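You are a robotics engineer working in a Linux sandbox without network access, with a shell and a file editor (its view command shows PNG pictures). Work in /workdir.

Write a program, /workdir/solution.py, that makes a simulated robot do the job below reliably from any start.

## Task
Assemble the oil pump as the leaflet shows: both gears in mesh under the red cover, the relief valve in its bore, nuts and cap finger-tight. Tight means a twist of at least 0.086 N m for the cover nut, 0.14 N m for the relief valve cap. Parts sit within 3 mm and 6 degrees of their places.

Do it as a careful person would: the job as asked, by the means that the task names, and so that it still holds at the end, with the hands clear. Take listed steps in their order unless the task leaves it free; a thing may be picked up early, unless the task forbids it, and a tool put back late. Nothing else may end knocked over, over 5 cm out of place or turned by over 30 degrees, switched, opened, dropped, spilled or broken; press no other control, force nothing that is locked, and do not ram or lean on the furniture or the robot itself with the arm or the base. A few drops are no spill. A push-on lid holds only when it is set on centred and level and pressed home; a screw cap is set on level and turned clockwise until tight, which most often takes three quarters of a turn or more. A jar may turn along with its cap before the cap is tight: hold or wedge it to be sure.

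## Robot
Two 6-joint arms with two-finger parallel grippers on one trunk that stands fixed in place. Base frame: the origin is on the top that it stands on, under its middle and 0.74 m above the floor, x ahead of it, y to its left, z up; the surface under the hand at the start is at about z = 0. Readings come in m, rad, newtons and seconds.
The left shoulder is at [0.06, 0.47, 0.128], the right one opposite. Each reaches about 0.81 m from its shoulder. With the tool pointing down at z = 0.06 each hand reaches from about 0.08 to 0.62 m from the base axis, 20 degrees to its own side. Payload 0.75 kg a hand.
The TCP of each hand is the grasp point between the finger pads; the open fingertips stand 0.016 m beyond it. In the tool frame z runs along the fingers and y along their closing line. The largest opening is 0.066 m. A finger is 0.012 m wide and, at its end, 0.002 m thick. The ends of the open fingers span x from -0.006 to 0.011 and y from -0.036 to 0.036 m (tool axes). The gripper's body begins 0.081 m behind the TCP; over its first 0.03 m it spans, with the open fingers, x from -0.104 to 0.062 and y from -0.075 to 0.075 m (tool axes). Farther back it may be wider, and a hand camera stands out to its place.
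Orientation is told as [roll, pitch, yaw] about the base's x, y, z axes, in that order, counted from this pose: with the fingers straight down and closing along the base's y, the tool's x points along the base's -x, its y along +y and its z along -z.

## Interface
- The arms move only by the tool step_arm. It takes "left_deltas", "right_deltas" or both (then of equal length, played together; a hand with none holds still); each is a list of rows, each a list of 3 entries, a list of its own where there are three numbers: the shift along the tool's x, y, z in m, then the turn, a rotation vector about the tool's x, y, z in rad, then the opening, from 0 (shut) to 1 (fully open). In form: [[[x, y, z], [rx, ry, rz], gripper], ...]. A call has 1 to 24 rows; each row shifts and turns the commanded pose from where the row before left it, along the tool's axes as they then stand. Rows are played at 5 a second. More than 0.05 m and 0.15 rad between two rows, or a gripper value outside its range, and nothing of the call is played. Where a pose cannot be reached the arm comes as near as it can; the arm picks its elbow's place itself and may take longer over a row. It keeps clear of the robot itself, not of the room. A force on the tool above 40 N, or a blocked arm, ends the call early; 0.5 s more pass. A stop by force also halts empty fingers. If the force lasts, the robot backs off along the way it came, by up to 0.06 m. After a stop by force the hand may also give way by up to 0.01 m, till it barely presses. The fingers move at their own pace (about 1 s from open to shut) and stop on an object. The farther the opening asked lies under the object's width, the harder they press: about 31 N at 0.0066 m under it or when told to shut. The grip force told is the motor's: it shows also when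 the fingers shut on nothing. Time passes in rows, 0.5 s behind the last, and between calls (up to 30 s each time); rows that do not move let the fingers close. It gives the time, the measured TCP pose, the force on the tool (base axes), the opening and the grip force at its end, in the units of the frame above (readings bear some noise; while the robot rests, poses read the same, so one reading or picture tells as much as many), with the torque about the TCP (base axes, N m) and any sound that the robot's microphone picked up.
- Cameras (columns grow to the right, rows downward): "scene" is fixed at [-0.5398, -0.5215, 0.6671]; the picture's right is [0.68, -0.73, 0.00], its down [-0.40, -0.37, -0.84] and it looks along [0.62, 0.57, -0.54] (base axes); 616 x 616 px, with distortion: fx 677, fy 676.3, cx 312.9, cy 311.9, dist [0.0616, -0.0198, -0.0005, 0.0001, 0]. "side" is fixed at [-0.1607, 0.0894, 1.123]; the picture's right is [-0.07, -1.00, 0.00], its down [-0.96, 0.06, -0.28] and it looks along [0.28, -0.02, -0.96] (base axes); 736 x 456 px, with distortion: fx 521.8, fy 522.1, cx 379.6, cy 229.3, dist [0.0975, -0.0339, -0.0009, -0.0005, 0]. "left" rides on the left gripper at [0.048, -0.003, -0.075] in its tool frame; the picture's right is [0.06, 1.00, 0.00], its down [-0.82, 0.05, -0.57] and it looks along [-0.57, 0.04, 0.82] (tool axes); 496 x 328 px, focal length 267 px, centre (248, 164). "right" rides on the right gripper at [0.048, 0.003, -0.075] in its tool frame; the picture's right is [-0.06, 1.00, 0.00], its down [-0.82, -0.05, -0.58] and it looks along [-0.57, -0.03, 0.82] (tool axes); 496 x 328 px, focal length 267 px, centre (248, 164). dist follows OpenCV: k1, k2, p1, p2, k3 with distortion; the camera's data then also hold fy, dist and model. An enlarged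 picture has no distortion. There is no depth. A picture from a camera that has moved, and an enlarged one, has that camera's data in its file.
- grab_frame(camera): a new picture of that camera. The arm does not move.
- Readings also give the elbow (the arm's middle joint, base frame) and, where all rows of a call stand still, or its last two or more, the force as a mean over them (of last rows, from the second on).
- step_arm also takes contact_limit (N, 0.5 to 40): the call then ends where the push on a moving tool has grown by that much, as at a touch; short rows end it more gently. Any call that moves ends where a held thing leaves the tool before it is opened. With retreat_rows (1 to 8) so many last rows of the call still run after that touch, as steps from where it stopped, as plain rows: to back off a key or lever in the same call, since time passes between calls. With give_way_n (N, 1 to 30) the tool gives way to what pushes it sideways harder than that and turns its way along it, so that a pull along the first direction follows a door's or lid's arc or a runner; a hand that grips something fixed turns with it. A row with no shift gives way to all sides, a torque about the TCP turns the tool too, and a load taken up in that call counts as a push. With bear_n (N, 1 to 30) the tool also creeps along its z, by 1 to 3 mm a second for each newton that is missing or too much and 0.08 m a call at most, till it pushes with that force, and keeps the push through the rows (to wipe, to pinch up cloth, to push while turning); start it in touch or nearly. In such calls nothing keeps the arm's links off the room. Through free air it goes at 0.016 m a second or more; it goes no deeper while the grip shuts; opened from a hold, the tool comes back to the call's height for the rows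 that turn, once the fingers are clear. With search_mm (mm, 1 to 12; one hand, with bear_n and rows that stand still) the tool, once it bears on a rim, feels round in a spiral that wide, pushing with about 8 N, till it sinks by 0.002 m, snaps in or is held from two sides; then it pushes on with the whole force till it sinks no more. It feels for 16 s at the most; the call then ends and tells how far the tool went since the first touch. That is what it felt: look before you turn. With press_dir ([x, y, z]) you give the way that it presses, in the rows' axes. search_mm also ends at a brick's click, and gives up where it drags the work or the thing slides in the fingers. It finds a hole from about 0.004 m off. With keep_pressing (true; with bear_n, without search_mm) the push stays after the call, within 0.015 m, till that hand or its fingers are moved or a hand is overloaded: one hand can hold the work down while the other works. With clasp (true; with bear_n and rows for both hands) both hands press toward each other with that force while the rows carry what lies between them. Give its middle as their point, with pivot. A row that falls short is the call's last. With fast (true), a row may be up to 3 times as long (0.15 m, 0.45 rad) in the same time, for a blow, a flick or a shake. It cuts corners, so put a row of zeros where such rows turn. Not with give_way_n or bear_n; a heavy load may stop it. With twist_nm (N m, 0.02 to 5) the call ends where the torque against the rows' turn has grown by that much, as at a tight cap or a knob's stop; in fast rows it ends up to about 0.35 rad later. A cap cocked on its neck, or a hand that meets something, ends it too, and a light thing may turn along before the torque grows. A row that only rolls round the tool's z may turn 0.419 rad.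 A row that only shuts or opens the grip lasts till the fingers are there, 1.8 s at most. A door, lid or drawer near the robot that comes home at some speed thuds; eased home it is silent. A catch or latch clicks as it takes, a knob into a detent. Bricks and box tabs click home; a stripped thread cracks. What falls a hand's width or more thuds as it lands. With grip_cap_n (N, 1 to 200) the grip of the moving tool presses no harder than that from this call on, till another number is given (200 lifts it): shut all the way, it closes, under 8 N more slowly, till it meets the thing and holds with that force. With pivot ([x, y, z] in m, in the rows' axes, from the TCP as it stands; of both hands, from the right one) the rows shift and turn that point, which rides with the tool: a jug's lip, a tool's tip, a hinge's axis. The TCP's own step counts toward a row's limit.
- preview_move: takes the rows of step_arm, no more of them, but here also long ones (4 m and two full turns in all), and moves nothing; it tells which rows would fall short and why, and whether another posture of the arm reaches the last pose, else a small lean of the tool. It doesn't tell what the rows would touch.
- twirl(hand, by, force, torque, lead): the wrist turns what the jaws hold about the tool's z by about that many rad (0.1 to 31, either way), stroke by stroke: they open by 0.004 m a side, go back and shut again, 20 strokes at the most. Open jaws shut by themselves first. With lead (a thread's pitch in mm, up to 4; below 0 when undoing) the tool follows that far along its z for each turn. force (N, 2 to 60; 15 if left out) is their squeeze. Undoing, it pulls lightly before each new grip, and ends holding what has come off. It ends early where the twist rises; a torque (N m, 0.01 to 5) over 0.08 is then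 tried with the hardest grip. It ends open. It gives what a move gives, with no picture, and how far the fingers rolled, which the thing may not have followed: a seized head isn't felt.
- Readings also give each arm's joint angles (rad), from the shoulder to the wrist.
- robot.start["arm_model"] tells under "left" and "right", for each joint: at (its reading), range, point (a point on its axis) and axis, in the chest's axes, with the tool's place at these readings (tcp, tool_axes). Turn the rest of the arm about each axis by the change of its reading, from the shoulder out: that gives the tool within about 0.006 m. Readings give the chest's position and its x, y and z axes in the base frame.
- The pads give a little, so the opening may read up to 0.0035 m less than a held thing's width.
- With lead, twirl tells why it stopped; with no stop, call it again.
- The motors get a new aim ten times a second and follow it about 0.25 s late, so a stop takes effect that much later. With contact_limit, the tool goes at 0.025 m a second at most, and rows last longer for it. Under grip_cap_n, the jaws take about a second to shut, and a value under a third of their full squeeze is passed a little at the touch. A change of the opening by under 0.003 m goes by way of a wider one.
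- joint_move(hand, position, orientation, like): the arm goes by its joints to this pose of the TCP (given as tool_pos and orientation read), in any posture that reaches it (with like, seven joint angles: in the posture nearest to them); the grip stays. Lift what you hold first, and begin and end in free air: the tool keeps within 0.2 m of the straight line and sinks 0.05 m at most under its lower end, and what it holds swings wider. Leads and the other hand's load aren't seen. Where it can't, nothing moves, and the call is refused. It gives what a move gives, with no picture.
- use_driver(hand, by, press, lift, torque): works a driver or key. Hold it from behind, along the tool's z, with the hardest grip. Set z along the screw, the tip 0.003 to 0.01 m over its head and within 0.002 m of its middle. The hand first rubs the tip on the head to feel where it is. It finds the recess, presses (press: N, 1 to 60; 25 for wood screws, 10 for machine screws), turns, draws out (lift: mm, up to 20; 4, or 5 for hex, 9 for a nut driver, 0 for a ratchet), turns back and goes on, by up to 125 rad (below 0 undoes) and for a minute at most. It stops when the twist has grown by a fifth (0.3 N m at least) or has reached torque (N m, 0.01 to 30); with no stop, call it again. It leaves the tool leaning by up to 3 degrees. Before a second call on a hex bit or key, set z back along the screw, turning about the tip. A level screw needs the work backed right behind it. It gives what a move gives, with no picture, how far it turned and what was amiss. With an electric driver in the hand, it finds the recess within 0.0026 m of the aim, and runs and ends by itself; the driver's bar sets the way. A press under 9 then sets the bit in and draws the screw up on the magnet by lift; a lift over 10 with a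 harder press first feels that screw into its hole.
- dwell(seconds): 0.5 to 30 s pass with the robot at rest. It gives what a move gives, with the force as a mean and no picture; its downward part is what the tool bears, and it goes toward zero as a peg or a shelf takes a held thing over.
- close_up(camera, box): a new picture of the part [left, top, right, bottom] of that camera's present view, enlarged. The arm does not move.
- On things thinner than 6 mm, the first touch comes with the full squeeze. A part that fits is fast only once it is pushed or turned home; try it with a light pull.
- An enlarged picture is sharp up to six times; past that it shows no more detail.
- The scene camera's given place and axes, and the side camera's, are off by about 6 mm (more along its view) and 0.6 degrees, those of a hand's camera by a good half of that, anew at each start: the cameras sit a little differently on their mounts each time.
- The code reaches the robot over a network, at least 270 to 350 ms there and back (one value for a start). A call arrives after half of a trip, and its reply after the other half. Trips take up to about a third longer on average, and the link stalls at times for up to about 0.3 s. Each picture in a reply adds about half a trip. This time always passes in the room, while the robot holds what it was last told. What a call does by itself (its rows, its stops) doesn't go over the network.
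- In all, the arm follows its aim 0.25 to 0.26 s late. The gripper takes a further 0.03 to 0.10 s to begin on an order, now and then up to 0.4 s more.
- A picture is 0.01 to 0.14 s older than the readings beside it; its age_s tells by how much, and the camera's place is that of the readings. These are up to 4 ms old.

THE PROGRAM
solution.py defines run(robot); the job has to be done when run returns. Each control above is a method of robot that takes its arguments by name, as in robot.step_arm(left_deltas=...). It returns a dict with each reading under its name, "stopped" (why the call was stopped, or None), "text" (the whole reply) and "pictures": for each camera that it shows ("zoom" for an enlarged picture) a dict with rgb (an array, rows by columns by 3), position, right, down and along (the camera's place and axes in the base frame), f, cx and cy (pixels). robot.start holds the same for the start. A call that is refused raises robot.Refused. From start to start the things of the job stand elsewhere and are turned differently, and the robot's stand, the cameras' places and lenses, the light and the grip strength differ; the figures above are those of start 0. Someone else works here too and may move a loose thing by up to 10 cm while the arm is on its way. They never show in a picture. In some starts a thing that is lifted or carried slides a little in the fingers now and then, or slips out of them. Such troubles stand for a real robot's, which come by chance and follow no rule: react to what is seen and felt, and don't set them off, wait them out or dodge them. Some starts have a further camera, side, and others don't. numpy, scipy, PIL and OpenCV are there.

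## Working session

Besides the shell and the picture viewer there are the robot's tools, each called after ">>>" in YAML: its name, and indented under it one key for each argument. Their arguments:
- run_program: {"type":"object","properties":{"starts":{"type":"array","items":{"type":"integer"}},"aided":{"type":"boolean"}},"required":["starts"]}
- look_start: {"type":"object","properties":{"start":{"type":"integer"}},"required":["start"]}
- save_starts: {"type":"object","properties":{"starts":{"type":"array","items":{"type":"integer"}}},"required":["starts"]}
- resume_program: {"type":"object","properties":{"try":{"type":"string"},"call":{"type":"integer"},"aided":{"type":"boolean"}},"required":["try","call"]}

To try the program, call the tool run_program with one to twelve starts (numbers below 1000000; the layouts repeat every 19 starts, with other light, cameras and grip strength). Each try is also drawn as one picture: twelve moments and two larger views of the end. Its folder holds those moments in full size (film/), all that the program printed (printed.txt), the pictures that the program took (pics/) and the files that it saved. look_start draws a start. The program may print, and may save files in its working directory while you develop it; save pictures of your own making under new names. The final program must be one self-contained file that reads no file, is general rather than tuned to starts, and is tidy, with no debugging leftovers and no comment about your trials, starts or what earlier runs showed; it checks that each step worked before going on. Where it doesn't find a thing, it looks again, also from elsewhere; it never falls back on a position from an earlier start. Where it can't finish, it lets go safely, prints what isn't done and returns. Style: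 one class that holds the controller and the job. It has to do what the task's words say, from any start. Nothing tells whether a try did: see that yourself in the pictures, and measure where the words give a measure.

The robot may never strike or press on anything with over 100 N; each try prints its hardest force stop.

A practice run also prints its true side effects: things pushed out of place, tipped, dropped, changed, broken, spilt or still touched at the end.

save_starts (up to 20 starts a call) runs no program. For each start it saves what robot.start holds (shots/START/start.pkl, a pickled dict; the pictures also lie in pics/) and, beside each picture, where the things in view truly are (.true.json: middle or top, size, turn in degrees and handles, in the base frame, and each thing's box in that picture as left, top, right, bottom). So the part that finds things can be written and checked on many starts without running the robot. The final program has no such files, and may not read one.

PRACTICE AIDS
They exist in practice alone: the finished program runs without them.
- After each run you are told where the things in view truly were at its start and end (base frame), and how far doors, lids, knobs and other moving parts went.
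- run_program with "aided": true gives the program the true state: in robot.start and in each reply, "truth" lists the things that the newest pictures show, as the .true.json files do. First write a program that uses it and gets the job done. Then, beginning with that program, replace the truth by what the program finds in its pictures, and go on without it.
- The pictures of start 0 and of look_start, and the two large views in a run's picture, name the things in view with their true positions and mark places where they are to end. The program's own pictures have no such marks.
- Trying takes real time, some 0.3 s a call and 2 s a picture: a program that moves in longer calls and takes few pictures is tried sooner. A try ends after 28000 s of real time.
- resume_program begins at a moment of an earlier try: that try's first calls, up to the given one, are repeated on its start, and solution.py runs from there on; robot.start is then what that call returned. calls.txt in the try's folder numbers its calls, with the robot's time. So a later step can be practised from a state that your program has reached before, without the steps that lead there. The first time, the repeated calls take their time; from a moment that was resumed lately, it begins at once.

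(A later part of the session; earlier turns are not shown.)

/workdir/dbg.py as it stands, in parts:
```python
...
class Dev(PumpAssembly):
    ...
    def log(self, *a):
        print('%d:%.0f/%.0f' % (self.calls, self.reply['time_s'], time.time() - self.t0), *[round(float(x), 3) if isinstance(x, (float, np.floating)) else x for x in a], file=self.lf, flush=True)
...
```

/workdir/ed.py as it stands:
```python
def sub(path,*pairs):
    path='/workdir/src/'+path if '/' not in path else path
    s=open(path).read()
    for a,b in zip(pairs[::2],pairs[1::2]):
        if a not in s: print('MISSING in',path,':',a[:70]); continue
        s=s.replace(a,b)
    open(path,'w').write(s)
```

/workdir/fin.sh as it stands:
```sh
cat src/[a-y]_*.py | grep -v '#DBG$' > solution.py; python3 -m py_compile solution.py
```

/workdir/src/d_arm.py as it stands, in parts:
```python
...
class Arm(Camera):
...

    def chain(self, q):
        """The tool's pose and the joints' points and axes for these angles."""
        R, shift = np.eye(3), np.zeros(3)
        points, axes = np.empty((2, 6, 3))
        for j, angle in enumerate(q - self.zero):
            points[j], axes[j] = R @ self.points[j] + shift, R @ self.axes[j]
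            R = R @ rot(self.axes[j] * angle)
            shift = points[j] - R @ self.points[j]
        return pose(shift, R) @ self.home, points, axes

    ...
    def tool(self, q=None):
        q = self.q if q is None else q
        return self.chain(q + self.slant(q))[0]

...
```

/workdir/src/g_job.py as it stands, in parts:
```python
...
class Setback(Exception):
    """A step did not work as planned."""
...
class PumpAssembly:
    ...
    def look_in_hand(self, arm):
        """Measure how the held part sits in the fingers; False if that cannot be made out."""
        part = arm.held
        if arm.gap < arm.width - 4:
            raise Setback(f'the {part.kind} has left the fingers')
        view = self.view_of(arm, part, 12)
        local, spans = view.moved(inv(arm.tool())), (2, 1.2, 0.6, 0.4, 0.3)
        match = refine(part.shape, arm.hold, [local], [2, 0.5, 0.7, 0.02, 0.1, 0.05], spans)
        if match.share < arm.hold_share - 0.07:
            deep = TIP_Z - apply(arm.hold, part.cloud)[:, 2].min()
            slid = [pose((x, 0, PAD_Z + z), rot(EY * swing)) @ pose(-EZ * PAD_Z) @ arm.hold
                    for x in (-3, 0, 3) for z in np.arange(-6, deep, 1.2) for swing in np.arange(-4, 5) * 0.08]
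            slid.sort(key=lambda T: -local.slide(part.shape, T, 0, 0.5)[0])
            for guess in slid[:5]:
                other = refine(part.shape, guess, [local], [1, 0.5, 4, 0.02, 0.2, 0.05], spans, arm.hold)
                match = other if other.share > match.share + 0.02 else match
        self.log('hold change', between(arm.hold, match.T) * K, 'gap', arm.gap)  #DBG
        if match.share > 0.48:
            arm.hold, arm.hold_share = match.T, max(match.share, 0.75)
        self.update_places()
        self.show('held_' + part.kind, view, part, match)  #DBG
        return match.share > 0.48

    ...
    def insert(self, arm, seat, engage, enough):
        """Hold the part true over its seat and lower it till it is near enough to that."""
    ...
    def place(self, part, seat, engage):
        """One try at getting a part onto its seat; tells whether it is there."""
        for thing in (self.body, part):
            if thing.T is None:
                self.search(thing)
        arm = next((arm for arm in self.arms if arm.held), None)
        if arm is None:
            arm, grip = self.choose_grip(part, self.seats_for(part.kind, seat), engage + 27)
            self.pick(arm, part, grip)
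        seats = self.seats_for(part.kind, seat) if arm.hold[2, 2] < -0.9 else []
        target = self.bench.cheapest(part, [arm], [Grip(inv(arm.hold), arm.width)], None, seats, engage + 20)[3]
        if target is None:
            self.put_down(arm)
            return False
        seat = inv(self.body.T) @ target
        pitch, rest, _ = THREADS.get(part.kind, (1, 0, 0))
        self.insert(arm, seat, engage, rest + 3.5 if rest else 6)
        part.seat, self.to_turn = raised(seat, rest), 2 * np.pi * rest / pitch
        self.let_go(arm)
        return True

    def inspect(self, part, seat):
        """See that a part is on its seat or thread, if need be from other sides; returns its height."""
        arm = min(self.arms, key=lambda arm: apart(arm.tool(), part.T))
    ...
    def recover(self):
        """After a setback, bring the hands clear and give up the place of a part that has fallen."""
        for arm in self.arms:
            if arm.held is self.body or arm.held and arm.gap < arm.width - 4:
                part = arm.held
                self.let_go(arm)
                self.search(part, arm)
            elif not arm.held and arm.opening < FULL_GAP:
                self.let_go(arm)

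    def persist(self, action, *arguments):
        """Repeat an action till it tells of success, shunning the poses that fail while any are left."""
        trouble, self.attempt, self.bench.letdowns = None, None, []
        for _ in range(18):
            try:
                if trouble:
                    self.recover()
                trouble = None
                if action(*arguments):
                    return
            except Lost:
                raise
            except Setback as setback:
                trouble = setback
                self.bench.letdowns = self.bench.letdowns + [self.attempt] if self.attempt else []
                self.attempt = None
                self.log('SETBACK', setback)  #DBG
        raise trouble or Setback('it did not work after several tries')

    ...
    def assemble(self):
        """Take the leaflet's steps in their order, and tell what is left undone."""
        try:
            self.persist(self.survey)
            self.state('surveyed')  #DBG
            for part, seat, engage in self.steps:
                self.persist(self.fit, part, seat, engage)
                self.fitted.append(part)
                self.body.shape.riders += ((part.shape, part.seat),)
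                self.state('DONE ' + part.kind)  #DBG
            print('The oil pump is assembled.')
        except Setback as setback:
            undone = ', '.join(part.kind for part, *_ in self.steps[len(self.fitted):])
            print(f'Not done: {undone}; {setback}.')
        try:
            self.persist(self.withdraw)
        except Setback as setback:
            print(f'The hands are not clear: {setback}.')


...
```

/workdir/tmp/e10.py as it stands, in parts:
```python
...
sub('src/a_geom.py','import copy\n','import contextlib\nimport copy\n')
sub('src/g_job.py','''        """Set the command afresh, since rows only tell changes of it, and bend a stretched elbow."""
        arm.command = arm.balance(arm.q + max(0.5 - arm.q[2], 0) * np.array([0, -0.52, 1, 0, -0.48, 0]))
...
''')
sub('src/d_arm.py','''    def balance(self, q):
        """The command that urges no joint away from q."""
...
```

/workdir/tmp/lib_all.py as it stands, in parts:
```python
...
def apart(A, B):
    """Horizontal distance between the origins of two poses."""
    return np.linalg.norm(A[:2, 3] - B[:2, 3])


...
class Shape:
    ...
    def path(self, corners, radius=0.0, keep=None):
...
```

```bash
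cd /workdir; cat src/e_find.py src/f_bench.py
```

```text
# ------------------------------------------------------------- finding things

def sheet(x, up):
    """A point of the leaflet's face, by its x and its share of the way up."""
    return np.array([x, -96 + 139 * up, 265 * up])


def leaflet_shape():
    s = Shape('white', 1, 2 * np.pi, 4)
    for up in (0, 0.32, 0.61, 1):
        s.line(sheet(-210, up), sheet(210, up))
    for x, top in ((-210, 1), (0, 0.9), (210, 1)):
        s.line(sheet(x, 0), sheet(x, top))
    return s


LEAFLET = leaflet_shape()
LEAFLET_POINTS = np.array([point for x in np.linspace(-210, 210, 29) for up in np.linspace(0, 1, 21)
                           for point in (sheet(x, up), (x, 192 * up - 96, 0))])
WHOLE_VIEW = None
BENCH_CELLS = np.mgrid[-60:450:10, -540:541:10, 0:1].reshape(3, -1).T.astype(float)


def colour_masks(view):
    """Sort the pixels by how they differ from the green bench around them."""
    r, g, b = cv2.split(np.log(cv2.GaussianBlur(view.rgb.astype(np.float32), (0, 0), 1.0) + 6))
    tones = np.dstack([r - g, b - g, g])
    u, v = view.project(BENCH_CELLS[view.open_to(BENCH_CELLS)]).astype(int).T
    samples = tones[v, u] if len(u) > 20 else tones[::8, ::8].reshape(-1, 3)
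    tones -= np.median(samples[samples[:, 0] <= np.percentile(samples[:, 0], 40)], axis=0)
    green = cv2.erode(np.float32((tones[..., 0] < 0.15) & (tones[..., 1] < 0.2)), None, iterations=2)
    window = (int(60 * view.scale(view.on_plane(view.size / 2, 0))) + 9,) * 2
    tones -= cv2.blur(tones * green[..., None], window) / (cv2.blur(green, window)[..., None] + 0.01)
    red, blue, light = cv2.split(tones)
    masks = {'red': (red > 0.65) & (red + 1.2 * blue > 0.4),
             'brass': (red > 0.3) & (blue < -0.15) & (red + 1.2 * blue <= 0.4),
             'blue': blue > 0.25,
             'white': (red > 0.15) & (light > 0.15) & (red < 0.65),
             'thing': (red + 0.1 * np.abs(light) > 0.13) | (blue > 0.2)}
    masks['grey'] = masks['thing'] & ~(masks['red'] | masks['brass'] | masks['blue'])
    return masks


def find_leaflet(view):
    """Match the leaflet, by its white rim and its three red drawings."""
    masks = colour_masks(view)
    white, red = (cv2.blur(masks[name].astype(np.float32), (5, 5)) for name in ('white', 'red'))
    probes = [(red, x, up, 4) for x, up in ((150, 0.78), (-100, 0.19), (100, 0.13))]
    for rim, weight in ((-10, 1), (14, -1)):
        probes += [(white, x, up, weight) for x in (-180, -30, 30, 180) for up in (-rim / 300, 1 + rim / 300)]
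        probes += [(white, side * (210 + rim), up, weight) for side in (1, -1) for up in (0.1, 0.28, 0.45, 0.75)]
    cells = np.mgrid[-800:900:8, -900:900:8].transpose(1, 2, 0).astype(float)
    maps = [weight * cv2.remap(mask, view.project(np.insert(cells, 2, 265 * up, 2)).astype(np.float32),
                               None, cv2.INTER_LINEAR) for mask, _, up, weight in probes]
    tries = []
    for yaw in np.arange(0, 360, 3) * DEG:
        offsets = (apply(upright(0, 0, 0, yaw), [sheet(*probe[1:3]) for probe in probes]) / 8).round().astype(int)
        total = sum(m[35 + i:i - 35, 35 + j:j - 35] for m, (i, j, _) in zip(maps, offsets))
        i, j = np.unravel_index(total.argmax(), total.shape)
        tries.append((total.max(), upright(*cells[i + 35, j + 35], 0, yaw)))
    score, T = max(tries, key=lambda t: t[0])
    match = refine(LEAFLET, T, [view], [20, 20, 8, 0.01, 0.01, 0.1], (16, 10, 6, 4))
    match.score = score  #DBG
    return match if score > 10 else Match(T)


def blots(view, mask):
    """The patches of a mask that nothing known explains: their middles and sizes in pixels."""
    mask = cv2.morphologyEx(np.uint8(mask), cv2.MORPH_OPEN, np.ones((3, 3), np.uint8))
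    pixels = np.argwhere(mask[::2, ::2])[:, ::-1] * 2
    points = view.on_plane(pixels, -0.5)
    keep = ((points > BENCH_CELLS.min(0) - 20) & (points < BENCH_CELLS.max(0) + 20)).all(1)
    keep[keep] = view.open_to(points[keep])
    left = np.zeros_like(mask[::2, ::2])
    left[tuple(pixels[keep].T[::-1] // 2)] = 1
    _, _, stats, middles = cv2.connectedComponentsWithStats(cv2.erode(left, np.ones((2, 2), np.uint8)))
    found = []
    for (*_, width, height, count), pixel in zip(stats[1:], 2 * middles[1:] - 1):
        area = 4 * (count + width + height)
        if area > 40 * view.scale(view.on_plane(pixel, 10)) ** 2 and count > 0.22 * width * height:
            found.append((pixel, area))
    return sorted(found, key=lambda blot: -blot[1])


def overlap(view, masks, shape, T):
    """How well a shape at T covers pixels of its colour, with none round it, and how many."""
    corners = view.project(apply(T, shape.edges[::5, :3]))
    step = int(np.ptp(corners, axis=0).max() / 40) + 1
    left, top = np.maximum(corners.min(0) - 7 * step, 0).astype(int)
    right, bottom = np.minimum(corners.max(0) + 7 * step, view.size).astype(int)
    if right <= left or bottom <= top:
        return 0.0, 0.0
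    v, u = np.mgrid[top:bottom:step, left:right:step]
    eye = view.T[:3, 3]
    points = eye + view.rays(np.c_[u.ravel(), v.ravel()]) * np.linalg.norm(apply(T, EZ * shape.height / 2) - eye)
    seen = view.open_to(points).reshape(u.shape)
    inside = shape.hides(apply(inv(T), 2 * points - eye), apply(inv(T), eye)).reshape(u.shape)
    away = cv2.distanceTransform(np.uint8(~inside), cv2.DIST_L2, 3)
    rim, filled = seen & (away > 1.5) & (away < 6), (masks['thing'][v, u] * 1.0 + masks[shape.colour][v, u]) / 2
    if (seen & inside).sum() <= 0.6 * inside.sum() or not rim.any():
        return 0.0, 0.0
    return filled[seen & inside].mean() - filled[rim].mean(), filled[seen & inside].sum() * step ** 2


def recognise(view, ray, parts, propped):
    """The part that best explains the thing along a ray, and its match; None if none does.

    A part that may be propped up by another is tried at all tilts.
    """
    masks, pixel = colour_masks(view), view.project(view.T[:3, 3] + 100 * ray)
    best = -np.inf, None, None
    postures = [(part, tilt) for part in parts
                for tilt in (range(0, 181, 20) if propped else RESTS.get(part.kind, [0]))]
    for part, tilt in postures:
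        shape, tries = part.shape, []
        period = 2 * np.pi if tilt % 180 else shape.period
        for yaw in np.arange(0, period + 0.01, min(4 / shape.reach, 0.17)):
            T = part.resting(tilt, yaw)
            height = part.middle(T)[2]
            guess = upright(*view.on_plane(pixel, height)[:2]) @ T
            score, shift = view.slide(shape, guess, 6 + shape.reach / 2, 0.4 + shape.reach / 60)
            tries.append((score, upright(*view.on_plane(pixel + shift, height)[:2]) @ T))
        for score, T in sorted(tries, key=lambda t: -t[0])[:2]:
            if score < 0.2:
                break
            match = right_way_round(view, shape, locate(view, shape, T, 3, 1.3 if tilt else 0))
            if match.share > 0.57 and abs(tilt_of(match.T) - tilt * DEG) < 0.25:
                fill, area = overlap(view, masks, shape, match.T)
                merit = 2 * score + match.share + fill
                rank = merit + np.log(match.share * match.count * (area + 1) ** 2) - tilt / 600
                match.parts = score, match.share, fill, merit  #DBG
                if merit > 1.8 and rank > best[0]:
                    best = rank, part, match
    return best[1:]


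def open_beyond(view, arm):
    """Whether the bright room shows beyond the bench's end beside an arm, rather than a dim wall."""
    def brightness(near, far, rank):
        points = np.array([arm.base + x * EX + y * arm.outward
                           for x in range(120, 200, 5) for y in range(near, far, 5)])
        u, v = view.project(points[view.open_to(points)]).astype(int).T
        return np.log(np.percentile(np.r_[view.rgb[v, u, 0], 0], rank) + 6.0)

    view.contrast = brightness(200, 330, 90) - brightness(-30, 60, 60)  #DBG
    return brightness(200, 330, 90) - brightness(-30, 60, 60) > 0.5


# ---------------------------------------------------------- model of the bench

# Where each kind can be gripped: x and z of the pads' middle, width, turn between grips, cost.
GEAR_GRIPS = [(0, 43, 13, 18, 0), (0, 25, 41, 36, 40), (0, 7, 13, 18, 50)]
GRIPS = {'body': [(POCKET_X, 43, 58.7, 180, 0), (-POCKET_X, 43, 58.7, 180, 0)],
         'drive': GEAR_GRIPS, 'idler': GEAR_GRIPS,
         'cover': [(2, 8, 56.5, 180, 0), (POCKET_X, 20.5, 22, 15, 25)],
         'nut': [(0, 8, 14, 10, 0), (0, 1, 19, 15, 45)],
         'plunger': [(0, 32.5, 6.7, 15, 0), (0, 9, 13.9, 15, 30)],
         'spring': [(0, 24, 12, 15, 0), (0, 14, 12, 15, 30)],
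         'cap': [(0, 20, 27, 10, 0), (0, 6, 27, 30, 30)]}
PAD_Z = 11.0
# The tilts at which a kind may be let go on the bench; from under 42 degrees it falls upright.
RELEASES = {**RESTS, 'nut': (0, 20, 40, 90, 105, 180), 'cap': (0, 15, 90, 180)}
# Each thread's pitch, the length over which it runs down, and the twist that counts as tight.
THREADS = {'nut': (1.2, 7.2, 0.086), 'cap': (1.5, 6.0, 0.14)}
TWIST_MARGIN = 0.07  # for the wrist's friction, which shows in the twist that is read
# The leaflet's steps: the part, its seat in the body's frame, how far over that it begins to engage.
STEPS = [('drive', upright(-POCKET_X, 0, POCKET_Z - TEETH_Z0), 22),
         ('idler', upright(POCKET_X, 0, POCKET_Z - TEETH_Z0), 22),
         ('cover', upright(0, 0, DECK_Z), 34),
         ('nut', upright(STUD_X, 0, DECK_Z + COVER_Z), 15),
         ('nut', upright(-STUD_X, 0, DECK_Z + COVER_Z), 15),
         ('plunger', upright(0, TOWER_Y, 34), 26),
         ('spring', upright(0, TOWER_Y, 48), 23),
         ('cap', upright(0, TOWER_Y, 48), 29)]


def tube(radius, start, end):
    """Points on the surface of a column."""
    centres = np.linspace(start, end, int(np.linalg.norm(np.subtract(end, start)) / 15) + 2)
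    circle = np.pad(ring(radius, corners=int(radius / 2.5) + 4), ((0, 0), (0, 1)))
    return (centres[:, None] + circle).reshape(-1, 3)


def tips_height(T, gap):
    return T[2] @ (3.5, 0, TIP_Z, 1) - 5 * abs(T[2, 0]) - (gap / 2 + 2) * abs(T[2, 1])


class Grip:
    """A pose G of the tool in a part's frame."""

    def __init__(self, G, width, cost=0.0):
        self.G, self.width, self.cost = G, width, cost
        self.wide = min(width + 12, FULL_GAP)
        self.spin = upright(0, 0, 0, -np.arctan2(G[1, 1], G[0, 1]))  # turns the closing line onto x

    def at(self, T):
        """The tool's pose for the part at T, raised a little if the fingertips would meet the bench."""
        T = T @ self.G
        return raised(T, min(max(1 - tips_height(T, self.wide), 0), 3.5))


@functools.cache
def grips_of(kind, leans, dearest=np.inf, shifts=(0,)):
    """The grips, leaning by these degrees and so far off centre, that touch with the pads alone."""
    pads, cloud, grips = pose((0 if kind in THREADS else -3, 0, -PAD_Z)), Part(kind).cloud, []
    for x, z, across, step, cost in GRIPS[kind]:
        for turn, lean, shift in itertools.product(range(0, 360, step), leans, shifts):
            skew = abs(wrap(turn, 60)) if kind in THREADS and z > 2 else 0
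            width = across * np.cos((30 - skew) * DEG) / np.cos(30 * DEG)
            G = upright(x, 0, z, turn * DEG) @ pose(EX * shift, rot(EY * lean * DEG) @ DOWN) @ pads
            inside = (FINGER[0].outside(apply(inv(G @ side), cloud)).max(1).min() < 0
                      for side in finger_poses(width + 1) + finger_poses(width + 10))
            price = cost + 40 * bool(skew) + 6 * abs(shift)
            if price <= dearest and abs(shift) < 0.7 * width and not any(inside):
                grips.append(Grip(G, width, price + 20 * bool(lean) + 0.5 * abs(lean)))
    return grips


class Bench:
    """What stands on the bench, and the poses and routes that keep clear of it."""

    def __init__(self, arms):
        self.arms = arms
        self.parts = [Part(kind) for kind in [*SHAPES, 'nut']]
        self.body = self.parts[0]
        self.fixtures = {}  # points on the things that stay, and the margin to keep from them
        self.screens = []   # the same things as solids that block the view
        self.letdowns = []  # the arms and tool poses with which a try has failed
        self.set_fixture('foot', tube(48, (0, 0, 0), (0, 0, 60)), 7)
        self.set_fixture('trunk', tube(22, (0, 0, 60), (-125, 0, 460)), 7)
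        for arm, (radius, height) in itertools.product(arms, ((100, 12), (62, 85), (38, 160))):
            self.set_fixture((arm.name, radius), tube(radius, arm.base, arm.base + height * EZ), 6)

    def set_fixture(self, name, points, margin):
        self.fixtures[name] = points, margin
        self.screens = [(Solid(corners), np.eye(4)) for corners, _ in self.fixtures.values()]

    def known(self, but=()):
        return [part for part in self.parts if part.T is not None and part not in but]

    def obstacles(self, but=()):
        """Points on everything except these parts, and the margin to keep from each."""
        clouds = list(self.fixtures.values())
        clouds += [(apply(part.T, part.cloud), 0 if part.seat is not None or part is self.body else 2)
                   for part in self.known(but)]
        return np.vstack([np.c_[points, np.full(len(points), margin)] for points, margin in clouds])

    def rested(self, part, T, eye, doubt):
        """A seen pose, moved along the line of sight till the part rests on something; and how high."""
        if not part.shape.period and abs(T[2, 2]) < 0.45:
            level = part.resting(90, np.arctan2(T[0, 2], -T[1, 2]))
            T = pose(part.middle(T) - part.middle(level)) @ level
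        ray, cloud = (part.middle(T) - eye) * 0.17 / part.shape.reach, apply(T, part.cloud)
        heights = np.arange(1 if part is self.body or 'rack' in part.kind else 85)
        shifts = np.outer(heights - cloud[:, 2].min(), (ray * ray[2] + EZ) / (ray[2] ** 2 + 1))
        sunk, sinking = (sum((thing.shape.contains(apply(inv(thing.T), cloud + shifts[:, None] - EZ * depth)).mean(1)
                              for thing in self.known([part])), 0 * heights) for depth in (0, 2.5))
        cost = (shifts[:, 2] / (doubt + abs(ray[2]))) ** 2 + 100 * sunk + (heights > 0) * np.where(sinking > sunk, 12, 80)
        return pose(shifts[cost.argmin()]) @ T, cost.argmin()

    def clearance(self, arm, T, gap, obstacles, load=None):
        """The room left round the gripper at tool pose T, and round the load in it."""
        solids = arm.solids(T, gap) + ([(load.solid, T @ arm.hold)] if load else [])
        near = obstacles[np.linalg.norm(obstacles[:, :3] - apply(T, -80 * EZ), axis=1) < 190]
        room = min(apply(T, corners_of(((-104, 62), (-26, 26), (-75,)), ((0,), (-75, 75), (-81,))))[:, 2].min() - 6, 40)
        room = min(room, 5 * tips_height(T, gap))
        for solid, at in solids if len(near) else ():
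            room = min(room, (solid.outside(apply(inv(at), near[:, :3])).max(1) - near[:, 3]).min())
        return room

    def pose_cost(self, arm, T, gap, obstacles, approach):
        """How awkward it is to come to tool pose T from another; infinite if it cannot be done."""
        q, before = arm.solve(T), arm.solve(approach)
        if q is None or before is None or min(q[2], before[2]) < 0.75:
            return np.inf
        leeway = min(map(arm.leeway, (q, (q + before) / 2, before))) - 3
        room = self.clearance(arm, T, gap, obstacles)
        if min(room, leeway) < 0:
            return np.inf
        high = obstacles[obstacles[:, 3] > 2]
        roomy = min(self.clearance(arm, at, gap, high) for at in (T, approach))
        reach = np.linalg.norm((backed(T, 200)[:3, 3] - arm.base)[:2])
        facing = 0 if self.body.T is None or apart(T, self.body.T) > 70 else (inv(T) @ self.body.T)[0, 3]
        letdowns = sum(other is arm and np.linalg.norm(between(T, at) * (1, 1, 1, 40, 40, 40)) < 20
                       for other, at in self.letdowns)
        faults = (4 * (5 - room), 0.5 * (25 - roomy), 2 * (12 - leeway), 0.15 * (reach - 480),
                  0.15 * (190 - reach), 20 * (abs(q[5]) - 2.6), 30 * (0.6 - q[4]), abs(q[5]),
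                  200 * (q[2] - 2.55), 0.1 * facing + 7, 15 * letdowns)
        return np.maximum(faults, 0).sum() if roomy > 0 and letdowns < 2 else np.inf

    def lifted(self, arm, T, height):
        """The joint angles for a pose over T, drawn in or out as far as the reach demands."""
        outward = unit((T[:3, 3] - arm.base) * (1, 1, 0))
        for shift in (0, -20, 20, -45, 45, -80, 80):
            q = arm.solve(pose(outward * shift + EZ * height) @ T)
            if q is not None and q[2] > 0.6 and arm.leeway(q) > (2 if height < 70 else 12):
                return q
        return None

    @staticmethod
    def stride(a, b):
        """The number of rows that it takes from one set of joint angles to another."""
        change = np.abs(b - a)
        return max(np.linalg.norm(change[:3] * (15, 13, 11)), 7.5 * (change[0] + change[3] + change[5]), 7 * change[4])

    def route(self, arm, goal):
        """Joint waypoints from where the arm is to the goal that keep clear of everything."""
        obstacles = self.obstacles([arm.held])
        gap = max(arm.gap, arm.opening)
        start, end = arm.tool(), arm.tool(goal)

        def room(q):
            T = arm.tool(q)
            lowest = apply(T @ arm.hold, arm.held.cloud)[:, 2].min() if arm.held else T[2, 3] - TIP_Z
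            return min(lowest, arm.leeway(q), self.clearance(arm, T, gap, obstacles, arm.held))

        def clear(a, b):
            key = a.tobytes(), b.tobytes(), wanted
            if key not in checked:
                steps = np.linspace(a, b, int(2 * self.stride(a, b)) + 2)
                checked[key] = all(room(q) > min(wanted, *[r - 2 + 3 * self.stride(q, e) for e, r in ends])
                                   for q in steps)
            return checked[key]

        def aside(T):
            around = (arm.solve(upright(*shift, 35) @ T) for shift in ring(60, corners=12))
            return max((q for q in around if q is not None), key=room, default=None)

        checked, ends = {}, [(q, room(q)) for q in (arm.q, goal)]
        ups, downs = ([q] + [self.lifted(arm, T, h) for h in (35, 75, 120, 190)]
                      for q, T in ((arm.q, start), (goal, end)))
        random = np.random.default_rng(0)
        for detours, wanted in ((0, 12), (12, 12), (0, 5), (0, 0), (40, 3)):
            if not wanted:
                ups, downs = ups + [aside(start)], downs + [aside(end)]
            vias = [] if detours else [None]
            while len(vias) < detours:
                place = start[:3, 3] + random.random() * (end - start)[:3, 3] + random.normal(0, 90, 3)
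                place[0], place[2] = np.clip(place[0], 0, 280 if arm.held else 420), random.uniform(130, 280)
                via = arm.solve(pose(place, DOWN))
                if via is not None:
                    via[5] = arm.q[5] + (goal - arm.q)[5] * random.choice([0, 1, random.uniform(-0.5, 1.5)])
                    vias += [via] * int(abs(via[5]) < 3)
            routes = [[q for q in (arm.q, up, via, down, goal) if q is not None]
                      for up, via, down in itertools.product(ups, vias, downs)]
            for waypoints in sorted(routes, key=lambda route: sum(map(self.stride, route, route[1:]))):
                if all(map(clear, waypoints, waypoints[1:])):
                    return waypoints
        return None

    def lookouts(self):
        """Poses high over the bench: the arm, the tool's pose and the cells that its camera sees."""
        obstacles, found = self.obstacles(), []
        for arm, bearing, reach, yaw in itertools.product(self.arms, (5, 30, 55, 80), (275, 380), range(0, 360, 45)):
            place = arm.base + rot(-EZ * arm.outward[1] * bearing * DEG) @ (reach, 0, 230)
            T = upright(*place, yaw * DEG) @ pose(rotation=DOWN)
            if self.pose_cost(arm, T, FULL_GAP, obstacles, T) < 10:
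                view = View(arm.picture, T @ arm.lens(), arm.solids(T, FULL_GAP)[:4] + self.screens)
                near = np.linalg.norm(BENCH_CELLS - view.T[:3, 3], axis=1) < 480
                found.append((arm, T, near & view.open_to(BENCH_CELLS) & view.open_to(BENCH_CELLS + 70 * EZ)))
        return found

    def vantage(self, arm):
        """A tool pose nearby from which the hand's camera sees the most of the body past its load."""
        obstacles, cloud = self.obstacles([arm.held]), apply(self.body.T, self.body.cloud)

        def sight(T):
            room = self.clearance(arm, T, arm.gap, obstacles, arm.held)
            if room < 8 or self.pose_cost(arm, T, arm.gap, obstacles, T) == np.inf:
                return 0
            blockers = arm.solids(T, arm.gap)[:4] + [(arm.held.shape, T @ arm.hold)]
            return View(arm.picture, T @ arm.lens(), blockers).open_to(cloud).mean()

        shifts = [(0, 0), *ring(60, corners=12)]
        return max((upright(*shift) @ arm.tool() for shift in shifts), key=sight)

    def cheapest(self, part, arms, grips, source, targets, rise, spun=False):
        """The best (cost, arm, grip, target) for taking a part from a pose, or from the hand.

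        If spun, the targets turn about their own axes so that the fingers close level.
        """
        obstacles, costs = self.obstacles([part]), {}

        def cost(arm, T, gap, approach):
            key = arm.name, gap, (T * (20, 20, 20, 1) + 0.123).round().astype(int).tobytes()
            if key not in costs:
                costs[key] = self.pose_cost(arm, T, gap, obstacles, approach) if T[2, 2] < -0.4 else np.inf
            return costs[key]

        best = np.inf, None, None, None
        for grip, arm in itertools.product(sorted(grips, key=lambda grip: grip.cost), arms):
            taking = grip.cost
            if source is not None and taking < best[0]:
                T = grip.at(source)
                taking += cost(arm, T, grip.wide, backed(T, 35)) + 40 * abs(T[2, 1]) if abs(T[2, 1]) < 0.7 else np.inf
            for target in targets if taking < best[0] else ():
                target = target @ grip.spin if spun else target
                T = grip.at(target)
                total = taking + cost(arm, T, grip.width + 6, raised(T, rise))
                if total < best[0]:
                    best = total, arm, grip, target
        return best

    def sweep(self, part, place, obstacles):
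        """The best (cost, arm, first tool pose, angle) of a stroke that turns a part at this place."""
        grip = grips_of(part.kind, (0,), 0)[0]
        poses = [upright(*place, -k * 6 * DEG) @ grip.G for k in range(60)]
        best = np.inf, None, None, None
        for arm in self.arms:
            costs = [self.pose_cost(arm, T, 1.16 * grip.width + 4, obstacles, raised(T, 35)) for T in poses]
            rolls = [arm.solve(T)[5] if cost < np.inf else 0 for T, cost in zip(poses, costs)]
            for first, flats in itertools.product(range(60), range(1, 6)):
                span = np.arange(first - 1, first + 10 * flats + 1) % 60
                cost = np.take(costs, span).mean() + 0.2 * np.take(costs, span).max() + 80 / flats
                if cost < best[0] and np.abs(np.diff(np.take(rolls, span))).max() < 1:
                    best = cost, arm, poses[first], flats * np.pi / 3
        return best

    def free_spots(self, part, tilt):
        """Poses for setting a part down in the open, handy for its own side and for the body's."""
        low = self.obstacles([part])
        spots = np.mgrid[80:241:20, -300:301:20].reshape(2, -1).T
        room = cKDTree(low[low[:, 2] < 120, :2]).query(spots)[0] - np.ptp(part.box, axis=1)[:3 if tilt else 2].max() / 2
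        cost = np.where(room < 14, np.inf, 0.03 * np.linalg.norm(spots - part.T[:2, 3], axis=1) - np.minimum(room, 50))
        for T in (part.T, self.body.T):
            base = min((arm.base[:2] for arm in self.arms), key=lambda base: np.linalg.norm(base - T[:2, 3]))
            reach = np.linalg.norm(spots - base, axis=1)
            cost += np.maximum(np.abs(reach - 360) - 80, 0) ** 2 / 200
        chosen = []
        while len(chosen) < 4 and cost.min() < np.inf:
            chosen.append(spots[cost.argmin()])
            cost[np.linalg.norm(spots - chosen[-1], axis=1) < 45] = np.inf
        return [upright(*spot) @ part.resting(lean, yaw * DEG)
                for spot in chosen for yaw in range(0, 360, 30) for lean in {tilt, -tilt}]

    def relay(self, part, source, tilts):
        """An arm and a grip that set a part down in the open, at the first of these tilts that will do."""
        leans = [lean for lean in range(-180, 180, 12) if abs(abs(lean) - tilt_of(source) / DEG) < 62]
        for shifts in ((0,), (4, -4, 7, -7)):
            grips = grips_of(part.kind, tuple(leans), np.inf, shifts)
            for tilt in tilts:
                _, arm, grip, _ = self.cheapest(part, self.arms, grips, source, self.free_spots(part, tilt), 35, True)
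                if arm:
                    return arm, grip
        return None

    def righting(self, part, source):
        """An arm and a grip that set a part down upright, or nearer to that than it is at source."""
        tilts = [tilt for tilt in RELEASES.get(part.kind, [0]) if not tilt or tilt < tilt_of(source) / DEG - 30]
        return self.relay(part, source, tilts)

    def resting_place(self, arm):
        """A pose for setting the held part down: upright, or else lying so that it can be righted."""
        part, grips, makeshift = arm.held, [Grip(inv(arm.hold), arm.width)], None
        for tilt in RELEASES.get(part.kind, [0]):
            options = [self.cheapest(part, [arm], grips, None, [T], 35, True) for T in self.free_spots(part, tilt)]
            for cost, _, _, T in sorted(options, key=lambda option: option[0])[:8]:
                if cost < np.inf and (tilt < 42 or self.righting(part, T)):
                    return T
                makeshift = T if makeshift is None else makeshift
        return part.source if makeshift is None else makeshift
```

```bash
cd /workdir; cat > tmp/e1.py <<'EOF'
import sys; sys.path.insert(0,'/workdir')
from ed import sub
sub('d_arm.py',
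'''    def chain(self, q):
''','''    def emptied(self):
        """Whether the fingers have shut further than the held part would let them."""
        return self.held is not None and self.gap < self.width - 4

    def chain(self, q):
''')
sub('g_job.py',
'''        if arm.gap < arm.width - 4:
            raise Setback(f'the {part.kind} has left the fingers')''',
'''        if arm.emptied():
            raise Setback(f'the {part.kind} has left the fingers')''',
'''            if arm.held is self.body or arm.held and arm.gap < arm.width - 4:''',
'''            if arm.held is self.body or arm.emptied():''',
'''        self.insert(arm, seat, engage, rest + 3.5 if rest else 6)
''','''        try:
            self.insert(arm, seat, engage, rest + 3.5 if rest else 6)
        except Setback:
            # A part that slips out right over its seat is looked for there first.
            if not arm.emptied() or apart(arm.tool() @ arm.hold, target) > 8:
                raise
''',
'''"""One try at getting a part onto its seat; tells whether it is there."""''',
'''"""One try at getting a part onto its seat; tells whether it was left there."""''',
'''            except Setback as setback:
                trouble = setback''','''            except (Setback, ValueError) as setback:
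                trouble = setback''',
'''        except Setback as setback:
            undone =''','''        except Exception as trouble:
            undone =''',
'''print(f'Not done: {undone}; {setback}.')''','''print(f'Not done: {undone}; {trouble}.')
            import traceback; self.log(traceback.format_exc())  #DBG''')
EOF
python3 tmp/e1.py; cat dbg.py full.py drop.py; for f in src/*.py; do awk -v f=$f 'length>100 && !/#DBG$/ {print f":"NR": "$0}' $f; done | sed 's/src\///' | wc -l
```

```text
import pickle, time, traceback, types, sys, gzip
np.set_printoptions(precision=2, suppress=True, linewidth=200)
K = np.array([1, 1, 1, 57.3, 57.3, 57.3])
NAMES={'oil pump body':'body','drive gear':'drive','idler gear':'idler','pump cover':'cover','cover nut':'nut','relief plunger':'plunger','relief spring':'spring','relief valve cap':'cap'}
def true_pose(t):
    k=NAMES[t['name']]; c=np.array(t['centre'])*1000
    T=upright(c[0],c[1],t['foot_top_z'][0]*1000,t['yaw']*DEG)
    if k=='body': T=T@pose((0,-11.5,0))
    return T
class Dev(PumpAssembly):
    def __init__(self, robot):
        self.reply = robot.start; self.moves = []; self.n = 0; self.t0 = time.time(); self.lf = open('log.txt', 'w'); self.last = set(); self.calls = 0
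        super().__init__(robot)
    def order(self, *a, **k):
        self.calls += 1
        return super().order(*a, **k)
    def log(self, *a):
        print('%d:%.0f/%.0f' % (self.calls, self.reply['time_s'], time.time() - self.t0), *[round(float(x), 3) if isinstance(x, (float, np.floating)) else x for x in a], file=self.lf, flush=True)
    def note(self, reply):
        self.calls += 1
        for t in reply.get('truth') or ():
            key = t['name'], tuple(t['centre']), t.get('yaw'), t.get('tilt')
            if key not in self.last and t['name'] not in NAMES: self.last.add(key); self.log('    TRUE other', *key)
            if key not in self.last and t['name'] in NAMES:
                self.last.add(key); self.log('    TRUE', NAMES[t['name']], true_pose(t)[:3, 3], t['yaw'], t['tilt'])
    def show(self, name, view, part, match):
        self.n += 1
        T = match.T if name.startswith(('lost', 'onbody')) else part.T
        self.log('#%d' % self.n, name, 'share', match.share, match.count, 'T', T[:3, 3], 'yaw %.1f tilt %.1f' % (yaw_of(T) / DEG, tilt_of(T) / DEG), 'lm', part.landmark)
        im = view.rgb[:, :, ::-1].copy()
        for u, v in view.outline(part.shape, T)[2][::2]: im[int(round(v)), int(round(u))] = (0, 255, 0)
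        cv2.imwrite('v%03d_%s.jpg' % (self.n, name.replace(' ', '')), im)
    def state(self, tag):
        self.log('STATE', tag, 'cpu', time.process_time())
        for a in self.arms: self.log(a.name, a.errors[:6] * K, a.errors[6:] / DEG, a.trim[1] * 1e3, a.trim[-1] * 1e3)
        pickle.dump(self.moves, open('moves.pkl', 'wb'))
        mod = types.ModuleType(Arm.__module__); mod.__dict__.update(globals()); sys.modules[Arm.__module__] = mod
        with gzip.open('state_%d.pkl.gz' % self.calls, 'wb', 1) as f: pickle.dump({k: v for k, v in self.__dict__.items() if k not in ('robot', 'lf')}, f)
    @classmethod
    def load(cls, robot, path):
        mod = types.ModuleType(Arm.__module__); mod.__dict__.update(globals()); sys.modules[Arm.__module__] = sys.modules['<run_path>'] = mod
        j = cls.__new__(cls); j.__dict__.update(pickle.load(gzip.open(path))); j.robot = robot; j.lf = open('log.txt', 'w'); j.t0 = time.time()
        return j
def run(robot):
    j=Dev(robot)
    try: j.assemble()
    except Exception as e: print(repr(e)); j.log(traceback.format_exc())
    j.state('end')
class Drop(Dev):
    def screw(self,part,seat): return True
    def pick(self,arm,part,grip):
        self.origin=(part.T@grip.G)[:3,3]; super().pick(arm,part,grip)
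    def send(self,arm,commands,**o):
        if arm.held and arm.held is not self.body and len(commands)>8 and arm.held not in self.dropped and arm.opening==0:
            dist=self.rng.uniform(35,130)
            k=[i for i,c in enumerate(commands) if np.linalg.norm(arm.tool(c)[:3,3]-self.origin)>dist]
            if k and k[0]>0:
                self.dropped.append(arm.held); rows=[]; order=self.order
                self.order=lambda c,**a:(rows.extend(a[arm.name+'_deltas']),dict(stopped=None))[1]
                super().send(arm,commands[:k[0]+3]); del self.order
                rows+=[[[0,0,0],[0,0,0],0] for _ in range(3)]
                for r in rows[k[0]:]: r[2]=min(1,(arm.width+5)/66)
                for f in range(0,len(rows),24): self.order('step_arm',**{arm.name+'_deltas':rows[f:f+24]})
                self.order('step_arm',**{arm.name+'_deltas':[[[0,0,0],[0,0,0],0]]*6})
                self.log('INDUCED',arm.held.kind,dist,arm.tool()[:3,3],arm.gap); arm.adrift=True; self.attempt=None
                raise Setback('induced drop')
        return super().send(arm,commands,**o)
    def persist(self,action,*a):
        try: super().persist(action,*a)
        except Setback as e:
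            self.log('FAILED',a[0].kind,e); self.state('FAIL'); cv2.imwrite('fail_%d.jpg'%self.calls,self.close_up(self.watchers[0],np.eye(4),((-50,400),(-350,350),(0,))).rgb[:,:,::-1])
            for arm in self.arms:
                if arm.held: self.let_go(arm)
            self.failed=a[0]
    def assemble(self):
        self.persist(self.survey)
        for part,seat,engage in self.steps:
            self.failed=None; self.persist(self.fit,part,seat,engage)
            if self.failed: part=Part(part.kind); part.seat=seat
            else: self.body.shape.riders += ((part.shape, part.seat),)
            self.fitted.append(part); self.state('DONE '+part.kind)
def run(robot):
    j=Drop(robot); j.dropped=[]; j.rng=np.random.default_rng(int(robot.start['pictures']['scene']['rgb'].sum()))
    try:
        j.assemble()
        for a in j.arms: j.park(a)
        print('finished')
    except Exception as e: print(repr(e)); j.log(traceback.format_exc())
    j.state('end')
107
```

```bash
cd /workdir; for f in src/*.py; do awk -v f=$f 'length>100 && !/#DBG$/ {print substr(f,5,1) NR": "length}' $f; done | tr '\n' ' '; sh fin.sh; cp solution.py tmp/before_wrap.py; wc solution.py; python3 --version
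```

```text
c65: 105 c104: 105 c130: 103 c156: 106 d156: 107 d178: 102 d183: 103 d195: 102 d207: 101 d248: 109 d266: 107 d286: 109 d289: 115 e31: 101 e33: 101 e50: 110 e51: 113 e53: 103 e57: 114 e76: 103 e95: 113 e99: 112 e102: 101 e138: 101 f18: 101 f49: 104 f96: 102 f101: 104 f108: 117 f110: 122 f117: 120 f135: 105 f156: 119 f166: 101 f173: 107 f190: 103 f191: 109 f194: 108 f198: 103 f204: 101 f206: 117 f212: 110 f216: 102 f239: 107 f247: 118 f257: 103 f262: 108 f275: 120 f276: 119 f278: 109 f289: 107 f290: 102 f294: 118 f300: 101 f301: 112 f305: 102 f308: 115 g23: 109 g45: 105 g49: 108 g65: 105 g74: 103 g86: 106 g120: 101 g177: 105 g184: 159 g189: 107 g196: 120 g254: 105 g269: 102 g272: 102 g291: 111 g294: 105 g304: 105 g310: 104 g315: 102 g321: 122 g333: 117 g343: 103 g351: 104 g357: 102 g360: 110 g363: 104 g369: 106 g383: 118 g400: 102 g421: 104 g434: 106 g527: 106 g531: 108 g534: 103 g537: 115 g538: 118 g552: 107 g555: 101 g559: 111 g562: 101 g563: 108 g565: 106 g594: 112 g611: 104 g617: 108 g646: 102 g650: 102 g687: 106 g698: 101 g708: 105   2087  12705 101170 solution.py
Python 3.13.15
```

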